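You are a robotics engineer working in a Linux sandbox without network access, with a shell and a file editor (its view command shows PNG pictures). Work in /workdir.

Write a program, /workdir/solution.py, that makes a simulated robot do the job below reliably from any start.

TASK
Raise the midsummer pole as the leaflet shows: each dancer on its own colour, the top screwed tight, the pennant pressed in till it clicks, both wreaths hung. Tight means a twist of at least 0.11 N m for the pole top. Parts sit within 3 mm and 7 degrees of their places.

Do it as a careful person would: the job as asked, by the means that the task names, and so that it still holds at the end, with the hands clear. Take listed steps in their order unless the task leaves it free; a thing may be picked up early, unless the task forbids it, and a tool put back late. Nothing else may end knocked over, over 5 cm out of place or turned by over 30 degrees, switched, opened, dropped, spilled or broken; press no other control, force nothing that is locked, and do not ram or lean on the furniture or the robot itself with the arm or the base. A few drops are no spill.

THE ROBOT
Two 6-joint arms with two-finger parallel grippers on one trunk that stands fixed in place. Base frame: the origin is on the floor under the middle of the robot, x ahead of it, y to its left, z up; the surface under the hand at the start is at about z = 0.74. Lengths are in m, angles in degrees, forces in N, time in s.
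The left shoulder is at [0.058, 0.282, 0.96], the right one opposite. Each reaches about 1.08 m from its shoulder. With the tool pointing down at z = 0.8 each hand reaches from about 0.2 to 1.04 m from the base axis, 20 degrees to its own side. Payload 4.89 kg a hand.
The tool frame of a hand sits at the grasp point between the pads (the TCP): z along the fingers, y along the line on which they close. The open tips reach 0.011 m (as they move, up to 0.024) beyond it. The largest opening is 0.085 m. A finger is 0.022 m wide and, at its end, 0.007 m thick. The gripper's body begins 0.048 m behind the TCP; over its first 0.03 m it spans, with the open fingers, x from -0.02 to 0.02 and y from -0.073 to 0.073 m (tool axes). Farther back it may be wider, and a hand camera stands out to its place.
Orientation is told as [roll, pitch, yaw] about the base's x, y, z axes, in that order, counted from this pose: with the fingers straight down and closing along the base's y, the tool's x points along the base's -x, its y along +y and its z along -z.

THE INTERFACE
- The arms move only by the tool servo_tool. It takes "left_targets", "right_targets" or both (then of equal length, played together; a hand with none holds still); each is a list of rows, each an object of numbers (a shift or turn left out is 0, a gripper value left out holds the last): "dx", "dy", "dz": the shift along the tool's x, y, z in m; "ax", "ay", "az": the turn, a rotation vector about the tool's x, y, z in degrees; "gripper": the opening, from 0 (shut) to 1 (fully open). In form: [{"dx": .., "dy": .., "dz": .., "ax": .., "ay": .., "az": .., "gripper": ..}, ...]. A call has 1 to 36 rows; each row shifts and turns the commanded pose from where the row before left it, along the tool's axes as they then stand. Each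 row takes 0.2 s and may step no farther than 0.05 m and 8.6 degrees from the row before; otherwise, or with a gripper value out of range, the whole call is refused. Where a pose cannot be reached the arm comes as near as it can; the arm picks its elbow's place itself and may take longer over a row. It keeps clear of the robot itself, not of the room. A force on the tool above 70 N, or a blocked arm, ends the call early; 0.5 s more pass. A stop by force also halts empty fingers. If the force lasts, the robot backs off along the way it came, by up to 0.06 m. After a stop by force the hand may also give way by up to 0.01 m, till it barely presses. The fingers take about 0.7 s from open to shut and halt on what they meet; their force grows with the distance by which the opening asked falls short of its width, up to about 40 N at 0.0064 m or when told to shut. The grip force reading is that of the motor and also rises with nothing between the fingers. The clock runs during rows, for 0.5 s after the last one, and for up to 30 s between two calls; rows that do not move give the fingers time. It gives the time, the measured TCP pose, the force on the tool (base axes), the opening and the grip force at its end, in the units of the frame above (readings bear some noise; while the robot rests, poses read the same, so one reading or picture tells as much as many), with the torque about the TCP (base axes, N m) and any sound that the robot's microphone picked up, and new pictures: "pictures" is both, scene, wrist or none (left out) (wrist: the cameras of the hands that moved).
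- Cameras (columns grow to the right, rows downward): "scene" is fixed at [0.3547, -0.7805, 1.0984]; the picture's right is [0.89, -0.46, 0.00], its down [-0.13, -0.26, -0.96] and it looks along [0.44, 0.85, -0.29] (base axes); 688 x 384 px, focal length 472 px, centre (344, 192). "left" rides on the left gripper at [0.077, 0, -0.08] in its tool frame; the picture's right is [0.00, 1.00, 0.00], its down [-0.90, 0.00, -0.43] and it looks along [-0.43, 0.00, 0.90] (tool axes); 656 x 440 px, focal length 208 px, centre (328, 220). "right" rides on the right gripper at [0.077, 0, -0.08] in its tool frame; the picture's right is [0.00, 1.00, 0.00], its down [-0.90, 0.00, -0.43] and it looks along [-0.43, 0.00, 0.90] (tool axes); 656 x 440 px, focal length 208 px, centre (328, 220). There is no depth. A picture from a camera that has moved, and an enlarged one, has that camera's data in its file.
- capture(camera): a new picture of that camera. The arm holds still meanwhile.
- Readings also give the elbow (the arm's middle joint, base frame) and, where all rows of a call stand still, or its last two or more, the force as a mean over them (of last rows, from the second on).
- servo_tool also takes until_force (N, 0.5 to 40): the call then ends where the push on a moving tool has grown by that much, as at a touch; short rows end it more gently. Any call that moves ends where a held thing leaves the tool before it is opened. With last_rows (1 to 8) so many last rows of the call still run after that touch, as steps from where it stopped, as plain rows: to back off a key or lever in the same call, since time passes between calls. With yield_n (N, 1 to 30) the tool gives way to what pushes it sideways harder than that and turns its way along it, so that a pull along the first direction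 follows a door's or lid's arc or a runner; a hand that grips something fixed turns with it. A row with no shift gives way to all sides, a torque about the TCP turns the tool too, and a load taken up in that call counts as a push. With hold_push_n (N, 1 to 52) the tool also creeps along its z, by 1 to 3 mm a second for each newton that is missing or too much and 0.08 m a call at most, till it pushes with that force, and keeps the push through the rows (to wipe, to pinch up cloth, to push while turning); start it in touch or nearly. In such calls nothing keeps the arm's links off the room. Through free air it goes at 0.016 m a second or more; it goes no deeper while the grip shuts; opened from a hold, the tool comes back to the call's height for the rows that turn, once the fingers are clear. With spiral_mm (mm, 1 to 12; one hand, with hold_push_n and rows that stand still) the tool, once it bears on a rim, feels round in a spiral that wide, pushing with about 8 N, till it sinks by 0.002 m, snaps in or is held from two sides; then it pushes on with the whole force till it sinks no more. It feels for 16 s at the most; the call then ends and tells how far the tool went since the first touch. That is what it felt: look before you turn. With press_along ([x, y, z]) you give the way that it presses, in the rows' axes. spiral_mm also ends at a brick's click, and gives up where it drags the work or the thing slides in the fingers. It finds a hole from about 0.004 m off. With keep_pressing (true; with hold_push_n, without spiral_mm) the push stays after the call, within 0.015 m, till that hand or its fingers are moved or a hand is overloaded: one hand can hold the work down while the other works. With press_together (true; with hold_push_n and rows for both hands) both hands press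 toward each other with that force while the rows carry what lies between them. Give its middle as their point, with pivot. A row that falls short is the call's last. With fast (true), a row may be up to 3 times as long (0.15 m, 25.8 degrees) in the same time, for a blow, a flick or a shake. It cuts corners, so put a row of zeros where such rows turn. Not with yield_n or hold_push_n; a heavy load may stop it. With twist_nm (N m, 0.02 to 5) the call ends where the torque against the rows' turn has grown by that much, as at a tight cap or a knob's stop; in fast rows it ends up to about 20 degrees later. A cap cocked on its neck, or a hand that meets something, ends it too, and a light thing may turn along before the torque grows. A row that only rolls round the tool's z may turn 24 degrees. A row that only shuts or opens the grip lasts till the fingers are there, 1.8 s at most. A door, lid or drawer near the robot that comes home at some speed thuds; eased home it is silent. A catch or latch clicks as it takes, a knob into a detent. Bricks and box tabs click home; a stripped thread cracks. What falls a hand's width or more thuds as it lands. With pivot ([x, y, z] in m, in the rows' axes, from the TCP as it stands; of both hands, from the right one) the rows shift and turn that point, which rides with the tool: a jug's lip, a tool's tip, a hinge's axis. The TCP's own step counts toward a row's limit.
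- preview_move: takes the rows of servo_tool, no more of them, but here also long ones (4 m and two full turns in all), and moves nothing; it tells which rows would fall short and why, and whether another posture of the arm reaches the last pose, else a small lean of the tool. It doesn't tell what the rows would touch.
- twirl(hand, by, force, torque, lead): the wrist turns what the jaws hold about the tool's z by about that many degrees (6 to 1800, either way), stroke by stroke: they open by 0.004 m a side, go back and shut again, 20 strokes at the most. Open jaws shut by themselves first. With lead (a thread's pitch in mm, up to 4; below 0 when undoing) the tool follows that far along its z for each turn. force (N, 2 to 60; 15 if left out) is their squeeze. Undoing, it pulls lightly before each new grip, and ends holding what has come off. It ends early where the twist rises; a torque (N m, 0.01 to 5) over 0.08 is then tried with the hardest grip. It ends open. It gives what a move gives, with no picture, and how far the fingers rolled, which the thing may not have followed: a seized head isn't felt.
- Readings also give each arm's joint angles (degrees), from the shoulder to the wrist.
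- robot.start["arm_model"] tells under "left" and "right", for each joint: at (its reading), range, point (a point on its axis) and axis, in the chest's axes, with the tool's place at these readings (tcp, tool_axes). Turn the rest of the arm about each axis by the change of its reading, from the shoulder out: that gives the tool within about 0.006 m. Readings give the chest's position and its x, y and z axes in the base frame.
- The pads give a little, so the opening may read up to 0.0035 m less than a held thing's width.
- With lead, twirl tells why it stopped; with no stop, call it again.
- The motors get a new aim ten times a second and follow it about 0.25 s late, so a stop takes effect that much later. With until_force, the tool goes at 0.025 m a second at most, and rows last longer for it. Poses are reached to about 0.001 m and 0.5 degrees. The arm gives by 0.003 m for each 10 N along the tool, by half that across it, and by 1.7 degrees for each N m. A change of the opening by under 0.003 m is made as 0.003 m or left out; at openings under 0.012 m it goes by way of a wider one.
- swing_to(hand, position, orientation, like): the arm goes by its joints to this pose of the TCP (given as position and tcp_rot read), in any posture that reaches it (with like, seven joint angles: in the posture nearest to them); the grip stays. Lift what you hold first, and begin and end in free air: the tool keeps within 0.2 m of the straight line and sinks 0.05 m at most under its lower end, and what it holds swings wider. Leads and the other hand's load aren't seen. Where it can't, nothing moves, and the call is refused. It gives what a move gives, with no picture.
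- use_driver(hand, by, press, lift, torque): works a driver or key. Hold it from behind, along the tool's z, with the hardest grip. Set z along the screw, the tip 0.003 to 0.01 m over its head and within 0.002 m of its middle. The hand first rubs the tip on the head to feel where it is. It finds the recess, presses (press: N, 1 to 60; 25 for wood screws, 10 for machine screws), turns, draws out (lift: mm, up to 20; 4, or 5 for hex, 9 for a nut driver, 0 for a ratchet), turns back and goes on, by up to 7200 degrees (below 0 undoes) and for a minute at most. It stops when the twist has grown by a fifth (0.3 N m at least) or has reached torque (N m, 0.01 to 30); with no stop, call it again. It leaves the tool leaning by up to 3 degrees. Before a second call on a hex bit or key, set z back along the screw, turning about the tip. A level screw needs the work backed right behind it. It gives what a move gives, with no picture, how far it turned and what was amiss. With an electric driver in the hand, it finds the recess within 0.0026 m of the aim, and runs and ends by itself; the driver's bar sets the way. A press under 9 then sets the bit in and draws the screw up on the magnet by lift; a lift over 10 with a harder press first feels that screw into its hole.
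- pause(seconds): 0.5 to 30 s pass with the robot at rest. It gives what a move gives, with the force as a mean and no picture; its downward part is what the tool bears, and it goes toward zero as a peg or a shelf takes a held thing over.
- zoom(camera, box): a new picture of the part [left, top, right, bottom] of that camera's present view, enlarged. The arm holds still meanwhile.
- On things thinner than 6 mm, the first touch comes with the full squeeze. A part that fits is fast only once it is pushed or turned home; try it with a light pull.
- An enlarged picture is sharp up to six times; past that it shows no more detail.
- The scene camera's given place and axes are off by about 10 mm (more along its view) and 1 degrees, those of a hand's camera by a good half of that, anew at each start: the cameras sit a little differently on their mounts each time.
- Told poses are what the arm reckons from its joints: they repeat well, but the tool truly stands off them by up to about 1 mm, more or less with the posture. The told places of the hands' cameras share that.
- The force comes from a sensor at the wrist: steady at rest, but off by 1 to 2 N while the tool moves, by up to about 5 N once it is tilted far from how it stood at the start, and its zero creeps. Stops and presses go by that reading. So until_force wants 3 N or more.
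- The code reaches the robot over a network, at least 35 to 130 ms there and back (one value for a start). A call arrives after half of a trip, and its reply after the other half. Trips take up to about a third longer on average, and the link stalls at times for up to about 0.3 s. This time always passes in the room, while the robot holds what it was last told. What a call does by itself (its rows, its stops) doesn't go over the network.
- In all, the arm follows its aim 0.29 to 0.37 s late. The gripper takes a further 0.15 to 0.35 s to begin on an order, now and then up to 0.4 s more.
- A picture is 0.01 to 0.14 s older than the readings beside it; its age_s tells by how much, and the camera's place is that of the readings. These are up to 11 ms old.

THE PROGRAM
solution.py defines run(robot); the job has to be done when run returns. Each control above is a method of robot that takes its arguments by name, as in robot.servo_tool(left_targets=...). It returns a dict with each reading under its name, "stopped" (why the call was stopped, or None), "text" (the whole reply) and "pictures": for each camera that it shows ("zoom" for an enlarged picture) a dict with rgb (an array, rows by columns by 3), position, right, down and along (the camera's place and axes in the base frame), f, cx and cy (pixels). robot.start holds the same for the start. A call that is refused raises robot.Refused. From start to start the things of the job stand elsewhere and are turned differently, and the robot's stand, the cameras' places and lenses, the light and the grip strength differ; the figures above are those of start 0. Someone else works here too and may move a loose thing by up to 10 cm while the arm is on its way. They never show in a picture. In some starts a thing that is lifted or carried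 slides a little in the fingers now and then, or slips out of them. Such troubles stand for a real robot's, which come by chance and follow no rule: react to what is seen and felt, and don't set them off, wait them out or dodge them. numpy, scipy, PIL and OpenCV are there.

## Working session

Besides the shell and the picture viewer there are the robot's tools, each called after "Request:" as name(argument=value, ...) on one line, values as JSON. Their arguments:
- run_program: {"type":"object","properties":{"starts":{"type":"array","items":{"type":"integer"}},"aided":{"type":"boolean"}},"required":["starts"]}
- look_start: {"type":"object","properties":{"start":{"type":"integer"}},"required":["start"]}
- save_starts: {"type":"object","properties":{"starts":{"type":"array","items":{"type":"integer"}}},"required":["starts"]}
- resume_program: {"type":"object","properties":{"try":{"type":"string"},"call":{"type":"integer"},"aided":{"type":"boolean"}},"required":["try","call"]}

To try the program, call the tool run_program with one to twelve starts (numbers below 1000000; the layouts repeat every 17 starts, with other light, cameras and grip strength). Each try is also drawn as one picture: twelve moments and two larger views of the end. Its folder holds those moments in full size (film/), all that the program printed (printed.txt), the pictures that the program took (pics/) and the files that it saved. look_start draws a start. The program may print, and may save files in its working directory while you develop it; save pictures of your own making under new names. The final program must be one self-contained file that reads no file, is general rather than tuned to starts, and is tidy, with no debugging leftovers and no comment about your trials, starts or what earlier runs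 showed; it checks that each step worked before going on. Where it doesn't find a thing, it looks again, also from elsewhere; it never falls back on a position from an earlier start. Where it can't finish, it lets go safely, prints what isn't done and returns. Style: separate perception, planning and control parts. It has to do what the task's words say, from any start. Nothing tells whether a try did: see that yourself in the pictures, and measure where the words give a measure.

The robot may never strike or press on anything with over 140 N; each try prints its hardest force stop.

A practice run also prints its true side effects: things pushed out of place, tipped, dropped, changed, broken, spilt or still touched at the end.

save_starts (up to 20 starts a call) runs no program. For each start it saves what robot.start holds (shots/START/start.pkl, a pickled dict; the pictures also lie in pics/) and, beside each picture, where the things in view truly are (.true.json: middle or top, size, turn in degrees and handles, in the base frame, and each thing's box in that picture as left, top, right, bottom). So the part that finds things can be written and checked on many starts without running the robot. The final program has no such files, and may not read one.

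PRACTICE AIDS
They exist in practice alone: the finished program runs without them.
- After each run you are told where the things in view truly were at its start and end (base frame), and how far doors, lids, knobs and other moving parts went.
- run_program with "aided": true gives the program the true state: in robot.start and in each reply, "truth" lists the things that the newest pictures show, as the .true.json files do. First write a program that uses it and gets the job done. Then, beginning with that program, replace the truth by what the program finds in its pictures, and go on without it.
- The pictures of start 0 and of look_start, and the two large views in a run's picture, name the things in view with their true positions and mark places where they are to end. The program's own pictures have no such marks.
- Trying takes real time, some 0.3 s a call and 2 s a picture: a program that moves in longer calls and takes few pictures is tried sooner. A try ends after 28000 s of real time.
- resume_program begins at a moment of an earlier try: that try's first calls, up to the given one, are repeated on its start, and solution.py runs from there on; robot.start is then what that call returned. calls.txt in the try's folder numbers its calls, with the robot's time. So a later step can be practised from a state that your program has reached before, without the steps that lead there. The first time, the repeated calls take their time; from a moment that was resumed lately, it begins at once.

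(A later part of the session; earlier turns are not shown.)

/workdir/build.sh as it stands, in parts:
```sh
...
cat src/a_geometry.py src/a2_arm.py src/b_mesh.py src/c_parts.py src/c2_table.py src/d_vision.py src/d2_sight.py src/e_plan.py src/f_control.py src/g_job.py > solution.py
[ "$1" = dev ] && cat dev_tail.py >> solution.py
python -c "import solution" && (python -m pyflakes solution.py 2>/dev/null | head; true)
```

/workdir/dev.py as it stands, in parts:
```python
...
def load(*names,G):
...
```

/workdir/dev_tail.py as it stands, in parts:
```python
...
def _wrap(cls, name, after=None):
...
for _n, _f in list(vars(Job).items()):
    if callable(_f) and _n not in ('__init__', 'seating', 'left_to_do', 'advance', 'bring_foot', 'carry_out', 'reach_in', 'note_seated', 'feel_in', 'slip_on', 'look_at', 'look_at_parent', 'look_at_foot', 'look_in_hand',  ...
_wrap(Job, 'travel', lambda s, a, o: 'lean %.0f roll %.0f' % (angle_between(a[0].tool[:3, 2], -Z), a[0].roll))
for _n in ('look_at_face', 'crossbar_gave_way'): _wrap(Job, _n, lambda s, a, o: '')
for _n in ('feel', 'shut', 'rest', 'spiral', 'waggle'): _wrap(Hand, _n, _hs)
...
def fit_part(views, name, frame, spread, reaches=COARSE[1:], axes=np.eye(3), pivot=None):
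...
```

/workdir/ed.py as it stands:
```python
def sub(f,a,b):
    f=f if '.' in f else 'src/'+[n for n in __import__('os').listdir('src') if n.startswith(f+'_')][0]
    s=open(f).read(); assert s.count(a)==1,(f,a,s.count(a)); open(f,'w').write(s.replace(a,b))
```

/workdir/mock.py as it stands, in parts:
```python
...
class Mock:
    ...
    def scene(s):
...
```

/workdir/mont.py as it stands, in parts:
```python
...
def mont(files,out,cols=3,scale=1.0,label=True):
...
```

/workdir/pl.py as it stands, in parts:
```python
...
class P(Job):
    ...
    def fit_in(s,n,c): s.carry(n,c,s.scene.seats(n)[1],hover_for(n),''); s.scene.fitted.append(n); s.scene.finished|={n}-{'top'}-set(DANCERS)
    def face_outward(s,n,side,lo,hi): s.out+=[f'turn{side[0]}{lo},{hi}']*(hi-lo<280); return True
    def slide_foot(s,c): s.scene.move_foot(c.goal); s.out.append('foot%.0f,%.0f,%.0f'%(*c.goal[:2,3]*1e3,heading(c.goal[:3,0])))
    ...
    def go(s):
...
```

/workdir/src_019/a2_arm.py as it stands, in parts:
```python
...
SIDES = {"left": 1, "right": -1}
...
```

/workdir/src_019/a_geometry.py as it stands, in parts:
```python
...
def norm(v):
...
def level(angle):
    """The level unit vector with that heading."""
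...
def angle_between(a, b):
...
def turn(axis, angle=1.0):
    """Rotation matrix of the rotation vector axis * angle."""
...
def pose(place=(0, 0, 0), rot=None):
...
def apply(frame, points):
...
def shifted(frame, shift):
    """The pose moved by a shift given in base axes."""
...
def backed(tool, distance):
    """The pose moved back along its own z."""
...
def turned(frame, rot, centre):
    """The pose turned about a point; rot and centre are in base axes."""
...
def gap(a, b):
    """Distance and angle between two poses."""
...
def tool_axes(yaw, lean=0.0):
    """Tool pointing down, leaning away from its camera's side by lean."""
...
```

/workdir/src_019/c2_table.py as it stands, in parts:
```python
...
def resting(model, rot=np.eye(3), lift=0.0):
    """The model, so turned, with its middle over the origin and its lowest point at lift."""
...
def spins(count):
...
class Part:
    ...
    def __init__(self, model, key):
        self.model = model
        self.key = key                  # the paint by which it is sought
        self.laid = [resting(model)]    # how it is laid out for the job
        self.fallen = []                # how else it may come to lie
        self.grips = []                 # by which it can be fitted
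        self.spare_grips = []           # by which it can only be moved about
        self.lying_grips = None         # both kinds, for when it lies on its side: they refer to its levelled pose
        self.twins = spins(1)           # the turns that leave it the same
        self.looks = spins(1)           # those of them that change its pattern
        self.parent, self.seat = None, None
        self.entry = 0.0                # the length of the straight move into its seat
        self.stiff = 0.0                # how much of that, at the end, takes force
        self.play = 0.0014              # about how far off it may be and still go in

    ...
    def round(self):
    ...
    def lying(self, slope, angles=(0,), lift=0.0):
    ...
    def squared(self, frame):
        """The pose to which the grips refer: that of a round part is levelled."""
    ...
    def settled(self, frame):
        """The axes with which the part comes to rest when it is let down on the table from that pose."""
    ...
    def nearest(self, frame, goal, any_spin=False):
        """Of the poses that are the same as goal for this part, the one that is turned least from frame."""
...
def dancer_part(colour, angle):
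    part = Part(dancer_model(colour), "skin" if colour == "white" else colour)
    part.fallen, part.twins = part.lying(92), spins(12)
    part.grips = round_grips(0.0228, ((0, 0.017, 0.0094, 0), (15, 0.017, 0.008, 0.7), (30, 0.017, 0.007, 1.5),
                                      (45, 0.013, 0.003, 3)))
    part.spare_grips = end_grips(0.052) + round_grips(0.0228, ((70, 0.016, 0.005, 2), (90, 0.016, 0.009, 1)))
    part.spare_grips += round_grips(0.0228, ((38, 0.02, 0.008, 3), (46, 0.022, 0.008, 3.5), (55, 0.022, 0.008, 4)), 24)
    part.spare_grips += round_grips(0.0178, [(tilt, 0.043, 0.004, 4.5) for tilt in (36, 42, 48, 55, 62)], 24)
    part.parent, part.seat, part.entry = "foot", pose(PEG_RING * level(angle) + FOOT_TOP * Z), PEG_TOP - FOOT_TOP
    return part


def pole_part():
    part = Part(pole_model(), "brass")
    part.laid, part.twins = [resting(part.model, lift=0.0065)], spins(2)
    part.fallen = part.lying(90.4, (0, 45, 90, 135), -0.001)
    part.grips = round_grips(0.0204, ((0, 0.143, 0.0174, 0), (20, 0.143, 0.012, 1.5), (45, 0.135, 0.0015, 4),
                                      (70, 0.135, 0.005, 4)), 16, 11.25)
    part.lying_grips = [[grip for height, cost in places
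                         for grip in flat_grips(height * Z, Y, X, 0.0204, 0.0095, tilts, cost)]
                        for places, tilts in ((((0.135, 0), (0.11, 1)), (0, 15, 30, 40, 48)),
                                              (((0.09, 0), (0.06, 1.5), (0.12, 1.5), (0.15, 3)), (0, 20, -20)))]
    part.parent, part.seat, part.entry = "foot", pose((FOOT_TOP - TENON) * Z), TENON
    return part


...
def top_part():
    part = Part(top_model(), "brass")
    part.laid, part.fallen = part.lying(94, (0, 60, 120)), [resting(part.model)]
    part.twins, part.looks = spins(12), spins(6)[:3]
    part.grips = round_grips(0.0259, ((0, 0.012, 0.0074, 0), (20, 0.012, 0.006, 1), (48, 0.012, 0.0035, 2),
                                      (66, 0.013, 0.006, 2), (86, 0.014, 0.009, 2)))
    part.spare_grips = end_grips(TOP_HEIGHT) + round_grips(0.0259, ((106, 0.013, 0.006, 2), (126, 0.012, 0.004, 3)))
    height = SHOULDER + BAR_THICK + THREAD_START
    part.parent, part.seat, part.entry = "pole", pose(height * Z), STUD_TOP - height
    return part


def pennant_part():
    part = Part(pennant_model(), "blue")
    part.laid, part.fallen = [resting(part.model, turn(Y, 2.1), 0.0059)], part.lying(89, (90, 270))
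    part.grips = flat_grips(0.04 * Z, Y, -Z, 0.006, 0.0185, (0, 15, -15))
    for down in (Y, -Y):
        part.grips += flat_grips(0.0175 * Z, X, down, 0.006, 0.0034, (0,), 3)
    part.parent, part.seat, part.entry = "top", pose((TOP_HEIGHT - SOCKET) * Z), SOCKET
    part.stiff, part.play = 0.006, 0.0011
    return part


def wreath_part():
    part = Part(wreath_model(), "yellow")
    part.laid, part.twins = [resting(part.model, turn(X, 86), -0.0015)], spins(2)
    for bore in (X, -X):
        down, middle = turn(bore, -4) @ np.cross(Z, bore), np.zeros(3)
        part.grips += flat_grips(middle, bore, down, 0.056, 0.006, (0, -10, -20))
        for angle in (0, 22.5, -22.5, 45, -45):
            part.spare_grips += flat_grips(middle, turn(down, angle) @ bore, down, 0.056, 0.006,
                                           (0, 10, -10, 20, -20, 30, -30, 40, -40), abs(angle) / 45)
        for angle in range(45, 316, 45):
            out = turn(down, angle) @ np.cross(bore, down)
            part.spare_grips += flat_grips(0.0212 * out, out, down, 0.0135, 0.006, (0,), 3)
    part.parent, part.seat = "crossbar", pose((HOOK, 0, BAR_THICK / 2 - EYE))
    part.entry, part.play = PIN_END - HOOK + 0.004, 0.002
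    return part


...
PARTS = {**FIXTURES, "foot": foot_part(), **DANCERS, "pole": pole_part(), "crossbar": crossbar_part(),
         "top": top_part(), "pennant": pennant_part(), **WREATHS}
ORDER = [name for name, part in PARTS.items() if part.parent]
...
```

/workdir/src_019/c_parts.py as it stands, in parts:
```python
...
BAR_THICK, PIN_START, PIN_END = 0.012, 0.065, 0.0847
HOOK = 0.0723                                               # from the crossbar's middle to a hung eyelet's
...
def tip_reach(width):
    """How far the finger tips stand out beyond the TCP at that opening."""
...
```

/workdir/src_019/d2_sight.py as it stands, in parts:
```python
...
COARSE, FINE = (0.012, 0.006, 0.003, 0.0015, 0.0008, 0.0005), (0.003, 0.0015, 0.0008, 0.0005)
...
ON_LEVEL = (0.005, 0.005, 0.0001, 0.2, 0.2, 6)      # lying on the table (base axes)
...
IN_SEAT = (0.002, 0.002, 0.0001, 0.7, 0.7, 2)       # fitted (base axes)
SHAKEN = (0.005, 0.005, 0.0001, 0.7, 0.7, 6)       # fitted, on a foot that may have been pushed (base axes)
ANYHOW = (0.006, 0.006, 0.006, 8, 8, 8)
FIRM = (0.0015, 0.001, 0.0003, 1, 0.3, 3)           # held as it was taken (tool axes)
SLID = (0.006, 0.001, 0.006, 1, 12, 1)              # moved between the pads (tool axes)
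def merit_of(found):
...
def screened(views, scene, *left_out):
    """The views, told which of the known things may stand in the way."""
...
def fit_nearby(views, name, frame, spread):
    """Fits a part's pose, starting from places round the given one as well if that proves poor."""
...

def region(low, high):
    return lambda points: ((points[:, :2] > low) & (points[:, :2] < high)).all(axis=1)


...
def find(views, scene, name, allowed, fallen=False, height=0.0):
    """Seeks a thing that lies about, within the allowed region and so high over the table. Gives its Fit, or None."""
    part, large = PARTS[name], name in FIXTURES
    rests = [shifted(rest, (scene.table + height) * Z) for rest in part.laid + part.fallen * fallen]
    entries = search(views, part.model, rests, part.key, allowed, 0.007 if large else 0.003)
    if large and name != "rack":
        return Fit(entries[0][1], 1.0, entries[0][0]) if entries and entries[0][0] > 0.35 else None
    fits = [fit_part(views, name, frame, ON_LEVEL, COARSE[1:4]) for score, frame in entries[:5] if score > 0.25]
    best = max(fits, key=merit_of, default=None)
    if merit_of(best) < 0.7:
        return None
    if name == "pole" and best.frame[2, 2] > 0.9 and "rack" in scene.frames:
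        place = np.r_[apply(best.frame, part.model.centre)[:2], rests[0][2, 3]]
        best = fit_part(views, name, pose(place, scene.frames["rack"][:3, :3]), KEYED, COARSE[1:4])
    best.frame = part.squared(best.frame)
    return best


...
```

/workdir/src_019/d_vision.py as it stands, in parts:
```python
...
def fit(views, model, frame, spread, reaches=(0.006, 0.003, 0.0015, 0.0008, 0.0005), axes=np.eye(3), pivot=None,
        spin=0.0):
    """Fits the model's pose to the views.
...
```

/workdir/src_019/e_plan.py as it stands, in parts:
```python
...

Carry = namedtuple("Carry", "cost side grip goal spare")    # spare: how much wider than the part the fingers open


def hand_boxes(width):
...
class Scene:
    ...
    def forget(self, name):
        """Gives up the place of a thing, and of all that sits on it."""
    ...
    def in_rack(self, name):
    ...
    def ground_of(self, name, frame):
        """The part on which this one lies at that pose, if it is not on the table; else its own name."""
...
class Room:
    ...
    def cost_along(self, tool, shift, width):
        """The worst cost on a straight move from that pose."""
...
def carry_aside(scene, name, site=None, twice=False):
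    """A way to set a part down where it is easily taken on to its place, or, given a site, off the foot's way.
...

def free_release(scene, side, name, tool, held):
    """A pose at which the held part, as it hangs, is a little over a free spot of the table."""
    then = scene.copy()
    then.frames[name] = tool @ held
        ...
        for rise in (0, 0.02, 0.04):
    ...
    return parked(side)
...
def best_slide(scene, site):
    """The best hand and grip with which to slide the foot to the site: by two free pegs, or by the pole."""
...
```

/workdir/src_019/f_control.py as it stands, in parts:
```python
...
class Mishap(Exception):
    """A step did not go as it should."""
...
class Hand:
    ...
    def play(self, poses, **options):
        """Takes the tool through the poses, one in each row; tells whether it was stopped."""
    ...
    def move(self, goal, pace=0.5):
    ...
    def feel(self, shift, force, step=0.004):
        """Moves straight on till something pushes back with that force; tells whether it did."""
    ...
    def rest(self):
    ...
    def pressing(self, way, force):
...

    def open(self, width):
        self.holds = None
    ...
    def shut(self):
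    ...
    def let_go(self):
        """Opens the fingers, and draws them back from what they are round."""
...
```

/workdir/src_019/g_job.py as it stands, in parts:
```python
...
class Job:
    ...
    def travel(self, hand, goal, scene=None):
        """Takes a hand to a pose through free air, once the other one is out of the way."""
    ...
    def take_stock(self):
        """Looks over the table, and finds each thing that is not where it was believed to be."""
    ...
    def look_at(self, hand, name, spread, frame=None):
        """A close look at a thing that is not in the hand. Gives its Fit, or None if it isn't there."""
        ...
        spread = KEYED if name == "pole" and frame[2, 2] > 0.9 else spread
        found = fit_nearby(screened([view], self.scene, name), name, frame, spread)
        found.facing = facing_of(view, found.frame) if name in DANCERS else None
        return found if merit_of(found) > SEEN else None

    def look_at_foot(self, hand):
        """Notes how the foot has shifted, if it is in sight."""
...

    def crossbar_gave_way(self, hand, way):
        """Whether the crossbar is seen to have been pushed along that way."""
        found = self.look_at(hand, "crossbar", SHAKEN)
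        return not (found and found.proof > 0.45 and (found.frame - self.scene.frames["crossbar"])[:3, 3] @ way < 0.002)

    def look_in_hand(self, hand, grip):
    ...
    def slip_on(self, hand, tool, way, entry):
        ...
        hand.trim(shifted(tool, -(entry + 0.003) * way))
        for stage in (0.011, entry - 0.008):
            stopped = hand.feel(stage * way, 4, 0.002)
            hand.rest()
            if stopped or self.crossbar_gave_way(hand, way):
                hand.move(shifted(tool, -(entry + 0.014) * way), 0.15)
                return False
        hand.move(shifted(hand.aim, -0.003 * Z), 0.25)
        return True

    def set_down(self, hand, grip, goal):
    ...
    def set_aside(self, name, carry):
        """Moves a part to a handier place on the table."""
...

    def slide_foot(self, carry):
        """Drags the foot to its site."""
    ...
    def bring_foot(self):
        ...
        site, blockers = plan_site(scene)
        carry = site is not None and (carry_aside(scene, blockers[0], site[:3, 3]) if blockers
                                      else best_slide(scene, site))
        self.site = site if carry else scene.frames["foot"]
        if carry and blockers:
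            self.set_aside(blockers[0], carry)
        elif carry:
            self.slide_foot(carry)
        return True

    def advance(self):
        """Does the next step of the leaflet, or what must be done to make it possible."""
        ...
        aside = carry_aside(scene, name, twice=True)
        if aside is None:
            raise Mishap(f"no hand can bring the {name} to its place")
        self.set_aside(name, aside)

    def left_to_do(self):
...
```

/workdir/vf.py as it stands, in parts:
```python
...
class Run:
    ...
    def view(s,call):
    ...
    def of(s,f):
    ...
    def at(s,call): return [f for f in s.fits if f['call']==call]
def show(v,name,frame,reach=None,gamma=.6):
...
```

View /workdir/tmp/m.png

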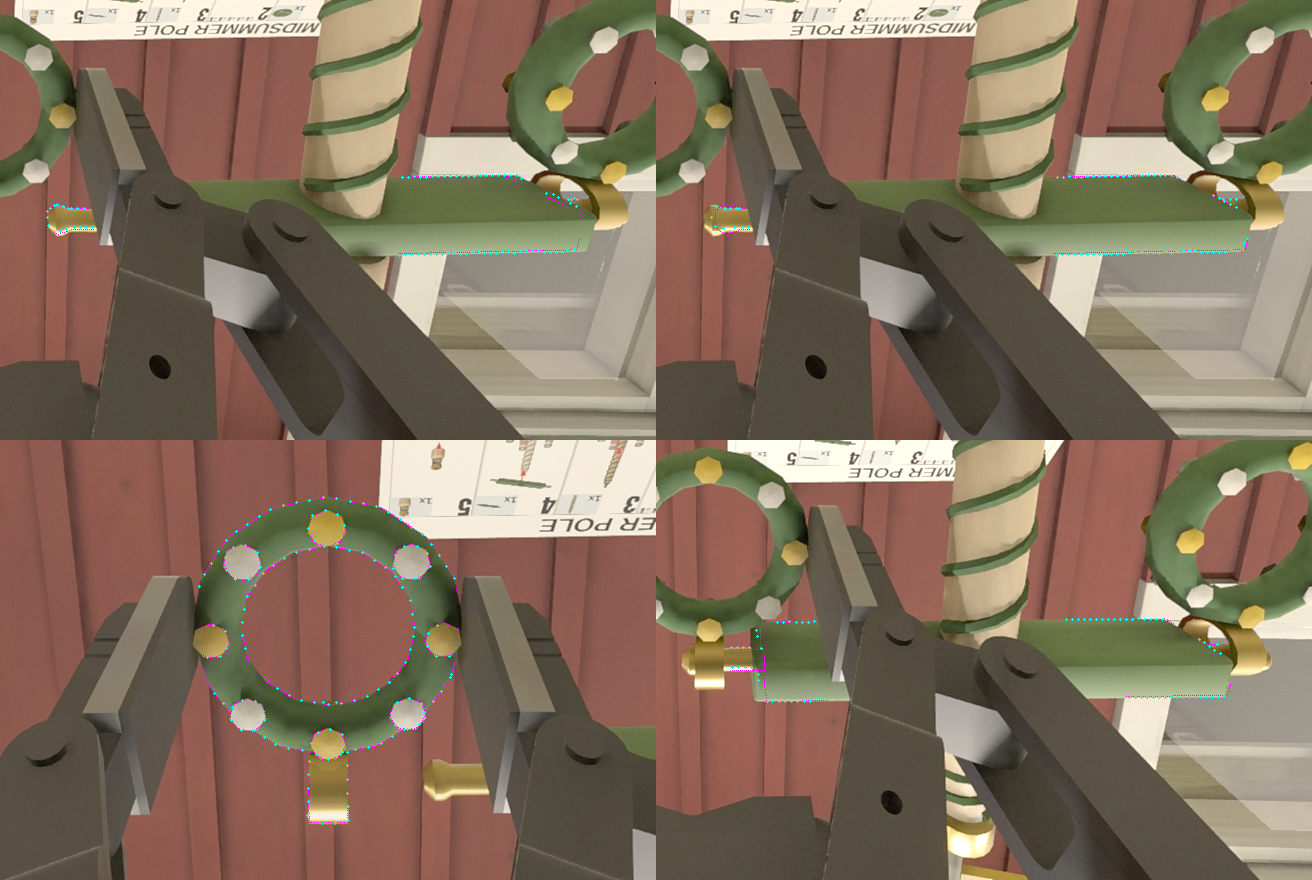

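```bash
cd /workdir && export OMP_NUM_THREADS=1 OPENBLAS_NUM_THREADS=1 && cat > t34.py <<'E'
from vf import *
for r in sys.argv[1:]:
    R=Run(r); seen=set()
    for f in R.fits:
        if f['name']=='crossbar' and f['spread']==(0.005,0.005,0.0001,0.7,0.7,6) and f['call'] not in seen:
            seen.add(f['call'])
            if f['call'] not in R.files: continue
            v=R.of(f); v.gloom=.6
            v.screens=[(m,T) for m,T in v.screens]
            out=[]
            for sz in (.0001,.001,.002):
                g=fit_nearby([v],'crossbar',f['frame'],(.005,.005,sz,.7,.7,6))
                tips=[apply(g.frame,(k*.078,0,.006)) for k in (1,-1)]; tip=min(tips,key=lambda p:norm(p-v.eye))
                out.append('%.2f/%.2f %s'%(g.support,g.proof,np.round(tip*1e3,1)))
            print(r[-2:],f['call']+1,v.side[0],' | '.join(out),flush=True)
E
(python t34.py 019_start20 019_start18 019_start22 019_start42 > tmp/a.txt 2>&1 & python t34.py 019_start26 019_start30 019_start32 019_start41 > tmp/b.txt 2>&1; wait); cat tmp/a.txt tmp/b.txt
```

```text
20 436 r 0.96/0.91 [774.3  30.  917.3] | 0.96/0.90 [774.7  30.  916.3] | 0.95/0.89 [774.8  30.  915.9]
20 487 r 0.88/0.82 [776.2  29.6 917.7] | 0.88/0.83 [774.1  30.1 916.2] | 0.89/0.83 [773.3  30.3 915.6]
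20 491 r 0.69/0.74 [777.3  29.1 917.7] | 0.68/0.76 [778.   29.  918.2] | 0.73/0.80 [778.4  28.9 918.5]
20 494 r 0.81/0.75 [777.2  29.5 917.7] | 0.84/0.76 [775.8  30.4 916.7] | 0.84/0.76 [775.5  30.4 916.5]
20 516 l 0.76/0.65 [ 770.2 -123.1  916.1] | 0.81/0.74 [ 769.1 -126.8  915.3] | 0.89/0.80 [ 768.1 -126.9  914.6]
20 523 l 0.65/0.58 [ 769.5 -123.3  916. ] | 0.83/0.74 [ 769.1 -124.9  915.7] | 0.92/0.89 [ 768.5 -126.6  915.2]
20 526 l 0.82/0.69 [ 769.8 -124.   916.6] | 0.90/0.82 [ 768.9 -124.9  915.8] | 0.86/0.78 [ 768.6 -125.   915.7]
18 447 l 0.96/0.96 [727.9  98.9 917.7] | 0.96/0.96 [727.9  98.9 917.5] | 0.96/0.96 [727.9  98.9 917.4]
18 506 l 0.55/0.60 [728.1  98.4 918.1] | 0.55/0.63 [728.3  98.4 918.2] | 0.55/0.63 [728.3  98.3 918.2]
18 513 l 0.73/0.74 [727.5  98.8 917.8] | 0.71/0.75 [728.7  98.4 918.9] | 0.74/0.80 [729.4  98.1 919.6]
18 516 l 0.66/0.68 [727.7  99.2 918. ] | 0.71/0.74 [727.9  98.8 918.2] | 0.60/0.64 [728.8  98.5 919. ]
18 534 l 0.86/0.76 [709.1 -55.8 917.6] | 0.89/0.79 [708.6 -55.9 917. ] | 0.91/0.81 [708.4 -55.9 916.8]
18 542 l 0.86/0.79 [709.2 -56.  917.6] | 0.86/0.79 [709.  -56.  917.5] | 0.86/0.79 [709.  -56.  917.4]
18 545 l 0.88/0.80 [708.9 -56.1 917.5] | 0.88/0.80 [708.9 -56.1 917.6] | 0.86/0.79 [709.  -56.1 917.6]
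22 427 r 0.92/0.95 [718.7  96.8 919.1] | 0.92/0.95 [718.8  96.8 918.6] | 0.91/0.95 [719.   96.8 917.7]
22 484 l 0.64/0.72 [719.7  96.6 918.9] | 0.65/0.75 [720.3  96.4 919.5] | 0.66/0.78 [720.8  96.2 920. ]
22 492 l 0.72/0.72 [719.8  96.7 919. ] | 0.64/0.65 [720.3  96.4 919.6] | 0.67/0.71 [720.7  96.3 920. ]
22 495 l 0.62/0.67 [719.1  96.8 919.1] | 0.62/0.66 [718.5  97.1 918.5] | 0.62/0.66 [718.3  97.1 918.3]
22 515 l 0.80/0.80 [721.  -58.7 919.3] | 0.80/0.78 [720.4 -58.8 918.6] | 0.78/0.75 [720.  -58.9 918.3]
22 519 l 0.85/0.80 [721.6 -58.7 919.7] | 0.83/0.77 [721.4 -58.8 919.5] | 0.86/0.81 [721.2 -58.8 919.3]
22 522 l 0.74/0.73 [721.4 -58.9 919.8] | 0.91/0.85 [720.2 -59.3 918.7] | 0.92/0.87 [719.8 -59.3 918.3]
42 465 l 0.97/0.96 [735.3  65.9 918.6] | 0.96/0.93 [735.3  65.9 918.7] | 0.96/0.93 [735.3  65.9 918.7]
42 523 l 0.89/0.90 [736.4  65.7 918.9] | 0.89/0.90 [737.2  65.6 919.3] | 0.89/0.90 [737.3  65.6 919.4]
42 530 l 0.90/0.87 [734.3  65.8 918.5] | 0.88/0.84 [734.9  65.7 918.8] | 0.90/0.85 [734.9  65.7 918.9]
42 533 l 0.91/0.90 [736.1  66.3 919.1] | 0.85/0.83 [735.2  66.2 918.5] | 0.86/0.83 [735.1  66.2 918.5]
42 554 l 0.94/0.94 [726.4 -89.7 918.3] | 0.94/0.94 [725.9 -89.8 918. ] | 0.95/0.95 [725.6 -89.8 917.7]
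42 561 l 0.89/0.87 [725.7 -89.8 918.1] | 0.89/0.87 [725.8 -89.8 918.2] | 0.88/0.83 [725.8 -89.8 918.2]
42 564 l 0.86/0.82 [725.5 -90.  918.2] | 0.86/0.81 [725.6 -90.  918.3] | 0.84/0.81 [725.6 -90.  918.3]
26 437 r 0.94/0.92 [752.2  77.3 917.6] | 0.94/0.93 [752.4  77.3 917. ] | 0.91/0.82 [752.7  77.4 916.5]
26 547 l 0.72/0.68 [752.9  77.1 918. ] | 0.85/0.75 [752.4  77.2 917.7] | 0.86/0.80 [751.5  77.7 917.2]
26 552 l 0.77/0.73 [753.4  77.6 918.2] | 0.82/0.77 [753.1  77.7 917.9] | 0.81/0.74 [752.9  77.8 917.8]
26 555 l 0.77/0.73 [752.8  77.4 918.2] | 0.76/0.68 [752.3  77.6 917.8] | 0.77/0.69 [751.8  78.1 917.3]
26 574 l 0.80/0.69 [752.5 -77.7 918. ] | 0.84/0.75 [751.3 -77.8 917.1] | 0.80/0.70 [750.7 -78.  916.6]
26 582 l 0.87/0.80 [752.6 -77.4 918.3] | 0.91/0.87 [751.6 -77.9 917.4] | 0.90/0.84 [751.3 -78.1 917.1]
26 585 l 0.87/0.75 [751.7 -77.9 918.1] | 0.88/0.78 [750.9 -78.  917.4] | 0.88/0.78 [750.7 -78.1 917.2]
30 398 r 0.94/0.96 [723.5  77.4 918.4] | 0.96/0.97 [723.6  77.4 918. ] | 0.97/0.98 [723.8  77.4 917.3]
30 455 l 0.74/0.75 [724.   76.7 919.1] | 0.76/0.74 [724.   76.7 919.1] | 0.76/0.74 [724.   76.7 919.1]
30 462 l 0.76/0.74 [724.1  76.7 919.2] | 0.74/0.76 [724.6  76.5 919.7] | 0.73/0.77 [725.2  76.1 920.2]
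30 465 l 0.79/0.76 [723.1  77.5 919.1] | 0.76/0.76 [723.8  76.8 919.7] | 0.63/0.66 [724.4  76.7 920.1]
30 485 l 0.80/0.72 [714.3 -78.7 917.7] | 0.80/0.72 [714.2 -78.7 917.6] | 0.84/0.73 [714.1 -78.7 917.5]
30 493 l 0.82/0.79 [713.7 -78.7 918. ] | 0.82/0.79 [713.5 -78.7 917.8] | 0.82/0.79 [713.4 -78.8 917.7]
30 496 l 0.87/0.81 [713.8 -78.8 917.9] | 0.85/0.80 [713.5 -78.8 917.6] | 0.87/0.82 [713.5 -78.9 917.5]
32 498 l 0.95/0.92 [720.6 100.2 918. ] | 0.94/0.92 [720.6 100.2 918.1] | 0.94/0.92 [720.6 100.2 918.2]
32 552 l 1.00/1.00 [720.3 100.2 918.2] | 1.00/1.00 [719.3 100.3 917.6] | 1.00/1.00 [719.  100.3 917.4]
32 559 l 0.90/0.85 [720.2 100.4 918.3] | 0.90/0.85 [720.4 100.3 918.4] | 0.90/0.85 [720.4 100.3 918.4]
32 562 l 0.86/0.78 [720.6 100.6 918.6] | 0.85/0.77 [720.  100.6 918.2] | 0.85/0.77 [720.  100.6 918.2]
32 583 l 0.86/0.78 [726.7 -55.1 917.8] | 0.86/0.78 [726.8 -55.1 917.8] | 0.86/0.78 [726.8 -55.1 917.8]
32 587 l 0.83/0.79 [726.3 -55.6 917.9] | 0.81/0.77 [726.  -55.7 917.7] | 0.81/0.77 [725.9 -55.7 917.5]
32 590 l 0.94/0.93 [725.6 -55.4 917.7] | 0.91/0.83 [725.3 -55.4 917.4] | 0.90/0.82 [725.3 -55.4 917.3]
41 431 l 0.91/0.94 [742.8  47.2 916.9] | 0.91/0.94 [742.9  47.1 916.4] | 0.91/0.94 [742.9  47.1 916.2]
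41 489 l 0.66/0.73 [743.2  47.  917.7] | 0.59/0.59 [742.9  47.  917.4] | 0.60/0.63 [742.7  47.2 917.2]
41 494 l 0.79/0.82 [742.8  47.4 917.7] | 0.78/0.84 [743.   47.3 918. ] | 0.75/0.84 [743.3  47.3 918.3]
41 497 l 0.71/0.67 [743.1  47.4 917.6] | 0.70/0.63 [743.3  47.3 917.8] | 0.73/0.68 [743.3  47.3 917.9]
41 517 l 0.58/0.59 [ 737.5 -108.   916.5] | 0.68/0.66 [ 737.4 -107.9  916.4] | 0.72/0.70 [ 737.1 -108.   916.2]
41 522 l 0.79/0.76 [ 738.8 -108.1  917.3] | 0.75/0.72 [ 738.  -108.2  916.7] | 0.79/0.76 [ 736.8 -108.3  916.2]
41 525 l 0.92/0.88 [ 738.1 -108.5  917.3] | 0.92/0.88 [ 736.9 -108.6  916.2] | 0.93/0.88 [ 736.7 -108.6  916.1]
```

```bash
cd /workdir && export OMP_NUM_THREADS=1 OPENBLAS_NUM_THREADS=1 && python - <<'E'
from ed import sub
sub('d2','''SHAKEN = (0.005, 0.005, 0.0001, 0.7, 0.7, 6)       # fitted, on a foot that may have been pushed (base axes)
ANYHOW = (0.006, 0.006, 0.006, 8, 8, 8)
''','''SHAKEN = (0.005, 0.005, 0.0015, 0.7, 0.7, 6)        # fitted, on a foot that may have been pushed (base axes)
ANYHOW = (0.006, 0.006, 0.006, 8, 8, 8)
''')
sub('g','''    def crossbar_gave_way(self, hand, way):
        """Whether the crossbar is seen to have been pushed along that way."""
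        found = self.look_at(hand, "crossbar", SHAKEN)
        return not (found and found.proof > 0.45 and (found.frame - self.scene.frames["crossbar"])[:3, 3] @ way < 0.002)
''','''    def crossbar_shift(self, hand, way):
        """How much farther along that way the crossbar is seen than before; inf if it isn't seen."""
        found = self.look_at(hand, "crossbar", SHAKEN)
        return (found.frame - self.scene.frames["crossbar"])[:3, 3] @ way if found and found.proof > 0.45 else np.inf
''')
sub('g','''        for stage in (0.011, entry - 0.008):
            stopped = hand.feel(stage * way, 4, 0.002)
            hand.rest()
            if stopped or self.crossbar_gave_way(hand, way):
                hand.move(shifted(tool, -(entry + 0.014) * way), 0.15)
                return False
        hand.move(shifted(hand.aim, -0.003 * Z), 0.25)
        return True
''','''        short = entry + 0.003
        for left in (entry - 0.008, 0.0):
            stopped = hand.feel((short - left) * way, 4, 0.002)
            hand.rest()
            shift = np.inf if stopped else self.crossbar_shift(hand, way)
            if shift > 0.002:
                hand.move(shifted(tool, -(entry + 0.014) * way), 0.15)
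                return False
            short = (tool - hand.tool)[:3, 3] @ way + shift
        hand.move(shifted(hand.aim, short * way - 0.003 * Z), 0.25)
        return True
''')
sub('d2','''def region(low, high):''','''def fit_leaning(views, name, flat, table):
    """A better Fit than that of a part lying flat, if the views show it propped up on something; else that one."""
    def lowest(frame):
        return apply(frame, model.points)[:, 2].min()

    def raised(frame, height):
        return shifted(frame, sight * (height - lowest(frame)) / sight[2])

    model = PARTS[name].model
    middle, ground = apply(flat.frame, model.centre), lowest(flat.frame)
    sight = min((view.eye - middle for view in views), key=norm)
    tilts = [turn(level(angle), tilt) for tilt in (14, 30) for angle in range(0, 360, 60)]
    guesses = [raised(turned(flat.frame, tilt, middle), ground) for tilt in tilts] + [raised(flat.frame, ground + 0.012)]
    rough = sorted((fit(views, model, guess, ANYHOW, COARSE[1:3]) for guess in guesses), key=merit_of)
    best = max((fit_part(views, name, found.frame, ANYHOW) for found in rough[-3:]), key=merit_of)
    if best.support < max(0.55, flat.support + 0.18) or merit_of(best) < merit_of(flat) or lowest(best.frame) < table - 0.006:
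        return flat
    if lowest(best.frame) < table + 0.003:
        best.frame = raised(best.frame, table)
    return best


def region(low, high):''')
sub('dev_tail.py',"'look_at_face', 'crossbar_gave_way'): _wrap(Job, _n)","'look_at_face', 'crossbar_shift'): _wrap(Job, _n)")
sub('dev_tail.py',"('look_at_face', 'crossbar_gave_way'): _wrap(Job, _n, ","('look_at_face', 'crossbar_shift'): _wrap(Job, _n, ")
E
cat > t35.py <<'E'
from vf import *
import time
R=Run('019_start42'); f=R.at(292)[0]; v=R.of(f); v.gloom=.6
flat=fit_part([v],f['name'],f['frame'],ON_LEVEL); t=time.time()
b=fit_leaning([v],f['name'],flat,.7405); print(time.time()-t)
for g in flat,b: print(g.support,g.proof,g.score,apply(g.frame,PARTS[f['name']].model.centre)*1e3,angle_between(g.frame[:3,1],Z),apply(g.frame,PARTS[f['name']].model.points)[:,2].min())
mont([show(v,f['name'],g.frame,.001) for g in (flat,b)],'tmp/m.png',2)
pickle.dump(({n:T for n,T in f['screens'] if n},b.frame),open('tmp/lean42.pkl','wb'))
E
python t35.py
```

```text
1.0277037620544434
0.38414634146341464 0.33654419490621224 0.8173646432742591 [851.89 409.03 747.04] 4.00150126481089 0.738808463941044
0.9767441860465116 0.9781431562529986 0.90003759467538 [852.64 408.29 752.67] 17.17321193242643 0.7405
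```

View /workdir/tmp/m.png

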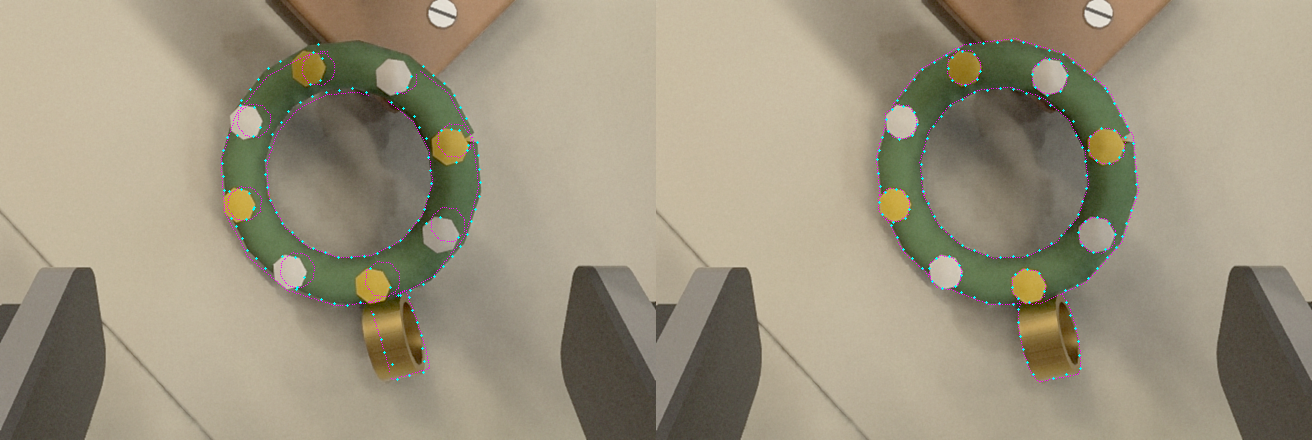

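```bash
cd /workdir && export OMP_NUM_THREADS=1 OPENBLAS_NUM_THREADS=1 && python - <<'E'
from ed import sub
sub('g','''        found = fit_nearby(screened([view], self.scene, name), name, frame, spread)
''','''        found = fit_nearby(screened([view], self.scene, name), name, frame, spread)
        if spread == ON_LEVEL and found.support < 0.7:
            found = fit_leaning([view], name, found, self.scene.table)
''')
sub('d2','''    best = max(fits, key=merit_of, default=None)
    if merit_of(best) < 0.7:
        return None
''','''    if fallen and name in ORDER and max(map(merit_of, fits), default=0) < 1.25:
        fits = [fit_leaning(views, name, found, scene.table) for found in sorted(fits, key=merit_of)[-2:]]
    best = max(fits, key=merit_of, default=None)
    if merit_of(best) < 0.7:
        return None
''')
sub('e','''def free_release(''','''def drag_shifts(scene, name, site):
    """Level shifts that would take a part into the open, each with its cost, the cheapest first."""
    part, frame = PARTS[name], scene.frames[name]
    cloud, others = apply(frame, part.model.cloud[::2]), np.vstack([apply(at, m.cloud) for m, at in scene.others(name)])
    in_way, in_plan = cKDTree(others[others[:, 2] > cloud[:, 2].min() + 0.003]), cKDTree(others[:, :2])
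    middle, options = apply(frame, part.model.centre), []
    for angle, distance in itertools.product(range(0, 360, 20), (0.02, 0.04, 0.065, 0.09)):
        shift = distance * level(angle)
        end = middle + shift
        passing = np.mean([in_way.query(cloud + share * shift)[0].min() < 0.002 for share in np.arange(0.1, 1.1, 0.1)])
        free = in_plan.query(cloud[:, :2] + shift[:2])[0].min()
        free = free if site is None else min(free, norm((end - site)[:2]) - 0.085 - part.model.radius)
        rolling = part.round * (1 - abs(frame[:3, 2] @ level(angle)))
        away = max(0, norm(end[:2] - (scene.edge + 0.12, 0.1)) - 0.15)
        if end[0] > min(scene.edge + 0.06, middle[0]):
            options.append((100 * passing * distance + 120 * max(0, 0.03 - free) + 8 * distance + rolling + 20 * away, shift))
    return sorted(options, key=lambda option: option[0])


def best_drag(scene, name, site=None):
    """The best way to drag a part that cannot be gripped, with the shut finger tips pressed on it; or None."""
    part, frame, best = PARTS[name], scene.frames[name], None
    touch = apply(frame, part.touch) + part.girth * Z
    if scene.in_rack(name) or scene.failures.count(("drag", name)) > 3:
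        return None
    for side in SIDES:
        room, tools = scene.room(side, name, scene.ground_of(name, frame)), []
        for yaw, lean in itertools.product(range(0, 360, 30), (0, 15, -15, 30, -30, 45, -45)):
            rot = tool_axes(yaw, lean)
            tool = pose(touch - rot @ (-0.011 * np.sign(rot[2, 0].round(6)), 0, tip_reach(0)), rot)
            tools.append((room.cost_along(tool, -0.05 * rot[:, 2], 0.0) + abs(lean) / 30, tool))
        for (cost, shift), (effort, tool) in itertools.product(drag_shifts(scene, name, site)[:24],
                                                               sorted(tools, key=lambda option: option[0])[:6]):
            cost += effort + 2 * scene.failures.count((name, shift.tobytes()))
            if cost < (best.cost if best else np.inf) and room.cost_along(tool, shift, 0.0) < np.inf:
                if room.cost_along(shifted(tool, shift), -0.05 * tool[:3, 2], 0.0) < np.inf:
                    best = Drag(cost, side, tool, shift)
    return best


def free_release(''')
sub('e','''Carry = namedtuple("Carry", "cost side grip goal spare")    # spare: how much wider than the part the fingers open
''','''Carry = namedtuple("Carry", "cost side grip goal spare")    # spare: how much wider than the part the fingers open
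Drag = namedtuple("Drag", "cost side tool shift")
''')
sub('c2','''        self.parent, self.seat = None, None
''','''        self.touch, self.girth = model.centre, 0.006    # the point over which it is pressed to be dragged, how far over
        self.parent, self.seat = None, None
''')
sub('c2','''    part.fallen, part.twins = part.lying(92), spins(12)
''','''    part.fallen, part.twins, part.touch, part.girth = part.lying(92), spins(12), 0.015 * Z, 0.0114
''')
sub('c2','''    part.laid, part.twins = [resting(part.model, lift=0.0065)], spins(2)
''','''    part.laid, part.twins, part.girth = [resting(part.model, lift=0.0065)], spins(2), 0.011
''')
sub('c2','''    part.twins, part.looks = spins(12), spins(6)[:3]
''','''    part.twins, part.looks, part.touch, part.girth = spins(12), spins(6)[:3], 0.016 * Z, 0.013
''')
sub('c2','''    part.stiff, part.play = 0.006, 0.0011''','''    part.stiff, part.play, part.touch, part.girth = 0.006, 0.0011, 0.038 * Z + 0.005 * X, 0.003''')
sub('c2','''    part.entry, part.play = PIN_END - HOOK + 0.004, 0.002''','''    part.entry, part.play, part.touch, part.girth = PIN_END - HOOK + 0.004, 0.002, np.zeros(3), 0.0''')
sub('g','''    def slide_foot(self, carry):''','''    def drag(self, name, site=None):
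        """Drags a part into the open, with the shut finger tips pressed on it."""
        scene = self.scene
        drag = best_drag(scene, name, site)
        if drag is None:
            raise Mishap(f"no hand can bring the {name} to its place")
        hand, planned = self.hands[drag.side], scene.frames[name]
        scene.failures += [("drag", name), (name, drag.shift.tobytes())]
        self.travel(hand, backed(drag.tool, 0.05))
        hand.open(0.04)
        self.look_again(hand, name)
        if gap(scene.frames[name], planned)[0] < 0.008:
            tool = shifted(drag.tool, apply(scene.frames[name], PARTS[name].touch) - apply(planned, PARTS[name].touch))
            hand.shut()
            hand.way_out = 0.0, 0.05
            hand.move(backed(tool, 0.012))
            hand.feel(0.025 * tool[:3, 2], 3, 0.002)
            hand.wipe(drag.shift)
            hand.let_go()
            scene.forget(name)
            self.take_stock()

    def slide_foot(self, carry):''')
sub('g','''    def look_at_foot(self, hand):''','''    def look_again(self, hand, name):
        """Notes just where a loose part lies."""
        found = self.look_at(hand, name, ON_LEVEL)
        if found is None:
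            self.scene.forget(name)
            raise Mishap(f"the {name} is not where it was")
        self.scene.frames[name] = PARTS[name].squared(found.frame)

    def look_at_foot(self, hand):''')
sub('f','''    def open(self, width):''','''    def wipe(self, shift):
        """Moves by that level shift, pressing down lightly."""
        count = int(norm(shift) / 0.004) + 1
        self.play([shifted(self.aim, shift * index / count) for index in range(count + 1)], **self.pressing(-Z, 3))

    def open(self, width):''')
sub('g','''        if aside is None:
            raise Mishap(f"no hand can bring the {name} to its place")
        self.set_aside(name, aside)
''','''        return self.set_aside(name, aside) if aside else self.drag(name)
''')
E
sed -n '/def grasp/,/def reach_in/p' src/g_job.py
```

```text
    def grasp(self, hand, name, carry):
        """Shuts the fingers on a thing. Tells False, having touched nothing, if it needs a new plan."""
        scene, grip = self.scene, carry.grip
        planned, back, wide = scene.frames[name], stand_off(name, grip), grip.width + carry.spare
        self.attempt = attempt_of(name, hand.side, grip)
        self.travel(hand, backed(planned @ grip.tool, back))
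        hand.open(wide)
        if name == "foot" or name in scene.fitted:
            self.look_at_foot(hand)
        if name != "foot":
            found = self.look_at(hand, name, IN_SEAT if name in scene.fitted else ON_LEVEL)
            if found:
                scene.frames[name] = found.frame
            elif name not in scene.fitted:
                scene.forget(name)
                raise Mishap(f"the {name} is not where it was")
        if gap(scene.frames[name], planned)[0] > 0.006 or gap(scene.frames[name], planned)[1] > 8:
            return False
        tool = scene.frames[name] @ grip.tool
        hand.move(backed(tool, back))
        self.reach_in(hand, tool, back, wide)
        hand.shut()
        if abs(hand.opening - grip.width) > 0.004:
            raise Mishap(f"the fingers missed the {name}")
        return True

    def reach_in(self, hand, tool, back, wide):
```

```bash
cd /workdir && export OMP_NUM_THREADS=1 OPENBLAS_NUM_THREADS=1 && python - <<'E'
from ed import sub
sub('d2','''    if lowest(best.frame) < table + 0.003:
        best.frame = raised(best.frame, table)
    return best
''','''    best.frame = PARTS[name].nearest(flat.frame, best.frame)
    if lowest(best.frame) < table + 0.003:
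        best.frame = raised(best.frame, table)
    return best
''')
sub('g','''        if name != "foot":
            found = self.look_at(hand, name, IN_SEAT if name in scene.fitted else ON_LEVEL)
            if found:
                scene.frames[name] = found.frame
            elif name not in scene.fitted:
                scene.forget(name)
                raise Mishap(f"the {name} is not where it was")
''','''        if name in scene.fitted:
            found = self.look_at(hand, name, IN_SEAT)
            scene.frames[name] = found.frame if found else scene.frames[name]
        elif name != "foot":
            self.look_again(hand, name)
''')
sub('g','''    def drag(self, name, site=None):
        """Drags a part into the open, with the shut finger tips pressed on it."""
        scene = self.scene
        drag = best_drag(scene, name, site)
        if drag is None:
            raise Mishap(f"no hand can bring the {name} to its place")
        hand, planned = self.hands[drag.side], scene.frames[name]
''','''    def drag(self, name, drag):
        """Drags a part into the open, with the shut finger tips pressed on it."""
        scene = self.scene
        hand, planned = self.hands[drag.side], scene.frames[name]
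''')
sub('g','''    def slide_foot(self, carry):''','''    def free_up(self, name, site=None):
        """Carries or drags an awkward part to a better place, or off the foot's site; tells False if it can't."""
        carry = carry_aside(self.scene, name, site, twice=site is None)
        drag = None if carry else best_drag(self.scene, name, site)
        if carry:
            self.set_aside(name, carry)
        elif drag:
            self.drag(name, drag)
        return bool(carry or drag)

    def slide_foot(self, carry):''')
sub('g','''        carry = site is not None and (carry_aside(scene, blockers[0], site[:3, 3]) if blockers
                                      else best_slide(scene, site))
        self.site = site if carry else scene.frames["foot"]
        if carry and blockers:
            self.set_aside(blockers[0], carry)
        elif carry:
            self.slide_foot(carry)
        return True
''','''        if blockers and self.free_up(blockers[0], site[:3, 3]):
            return True
        carry = site is not None and not blockers and best_slide(scene, site)
        self.site = site if carry else scene.frames["foot"]
        if carry:
            self.slide_foot(carry)
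        return True
''')
sub('g','''        if carry:
            return self.fit_in(name, carry)
        aside = carry_aside(scene, name, twice=True)
        return self.set_aside(name, aside) if aside else self.drag(name)
''','''        if carry:
            self.fit_in(name, carry)
        elif not self.free_up(name):
            raise Mishap(f"no hand can bring the {name} to its place")
''')
sub('pl.py','''    def face_outward(''','''    def drag(s,n,d):
        s.scene.failures+=[('drag',n),(n,d.shift.tobytes())]; h=s.hands[d.side]; s.travel(h,backed(d.tool,.05)); h.opening=0; h.aim=backed(shifted(d.tool,d.shift),.05)
        f=shifted(s.scene.frames[n],d.shift); c=apply(f,PARTS[n].model.centre)
        if norm((c-s.scene.frames['foot'][:3,3])[:2])>.075: f=pose((c[0],c[1],.74))@resting(PARTS[n].model,PARTS[n].settled(f))
        s.scene.frames[n]=PARTS[n].squared(f); s.out.append('DRAG%s%.1f(%.0f)%.0fmm'%(d.side[0],d.cost,lean(d.tool),norm(d.shift)*1e3))
    def face_outward(''')
E
cat > pf.py <<'E'
# replays the saved failing drops
from pl import *
import glob
class Done(Exception): pass
class D(P):
    def fit_in(s,n,c):
        P.fit_in(s,n,c)
        if n==s.target: raise Done
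    def face_outward(s,*a): return True
fs=sorted(glob.glob('tmp/fail_*.pkl'))[int(sys.argv[1])::2] if len(sys.argv)==2 else sys.argv[2:]
for f in fs:
    t=time.time(); n,frames,fitted,finished=pickle.load(open(f,'rb')); d=D(frames); d.scene.fitted,d.scene.finished,d.site,d.target=fitted,finished,frames['foot'],n
    try: d.go()
    except Done: pass
    print(f[9:-4],n,np.round(apply(frames[n] if 0 else pickle.load(open(f,'rb'))[1][n],PARTS[n].model.centre)*1e3),*d.out,'t%.0f'%(time.time()-t),flush=True)
E
(timeout 570 python pf.py 0 > tmp/pd1.txt 2>&1 &  timeout 570 python pf.py 1 > tmp/pd2.txt 2>&1; wait); cat tmp/pd1.txt tmp/pd2.txt
```

```text
1_1 top [720. -39. 789.] FAIL no hand can bring the top to its place t1
1_11 left wreath [830. -19. 769.] FAIL no hand can bring the left wreath to its place t2
1_16 red dancer [727.  66. 751.] DRAGr0.5(0)40mm ^red:l5.9w52(1,1) red:l3.4w23(47,45) t10
1_21 pennant [ 720. -127.  744.] DRAGr3.6(30)40mm pennant:r3.3w6(1,90) t1
1_5 pennant [674.  16. 766.] DRAGr4.6(45)65mm DRAGr1.0(15)20mm DRAGr1.2(15)20mm DRAGr1.1(15)20mm FAIL no hand can bring the pennant to its place t3
2_0 red dancer [783. -37. 773.] DRAGr5.3(15)20mm DRAGl4.0(0)20mm DRAGr5.8(15)20mm DRAGl4.1(0)20mm FAIL no hand can bring the red dancer to its place t13
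2_13 pennant [761. -29. 744.] DRAGr3.4(45)40mm DRAGr0.6(0)20mm ^pennant:r10.3w6(1,1) pennant:r3.9w6(1,90) t3
2_5 pennant [716.  70. 744.] DRAGl1.4(30)40mm DRAGl0.7(15)20mm pennant:l4.6w6(1,90) t2
2_8 red dancer [774. -53. 773.] DRAGl3.9(0)20mm DRAGl3.6(0)90mm ^red:r5.1w23(47,45) t12
1_10 blue dancer [815.   2. 773.] DRAGl2.5(15)90mm ^blue:l6.0w23(2,2) blue:l3.7w23(47,45) t6
1_15 pole [ 772. -182.  751.] DRAGr3.5(15)40mm pole:r5.0w20(40,50) t5
1_17 top [807. -28. 767.] DRAGl2.3(0)40mm t4
1_23 pole [ 849. -162.  750.] DRAGr5.3(15)90mm pole:r6.6w20(30,60) t7
1_7 pole [ 751. -221.  750.] DRAGr4.6(0)90mm pole:r4.9w20(40,50) t6
2_10 blue dancer [772.  26. 773.] DRAGr6.6(0)20mm DRAGl5.7(15)20mm DRAGr6.6(0)20mm DRAGl4.9(0)20mm FAIL no hand can bring the blue dancer to its place t19
2_23 pole [752. -63. 751.] DRAGl2.7(15)40mm pole:l4.2w20(0,90) t5
2_7 pole [ 766. -184.  750.] DRAGr3.6(0)40mm pole:r5.5w20(30,60) t5
2_9 top [765.  -8. 789.] FAIL no hand can bring the top to its place t1
```

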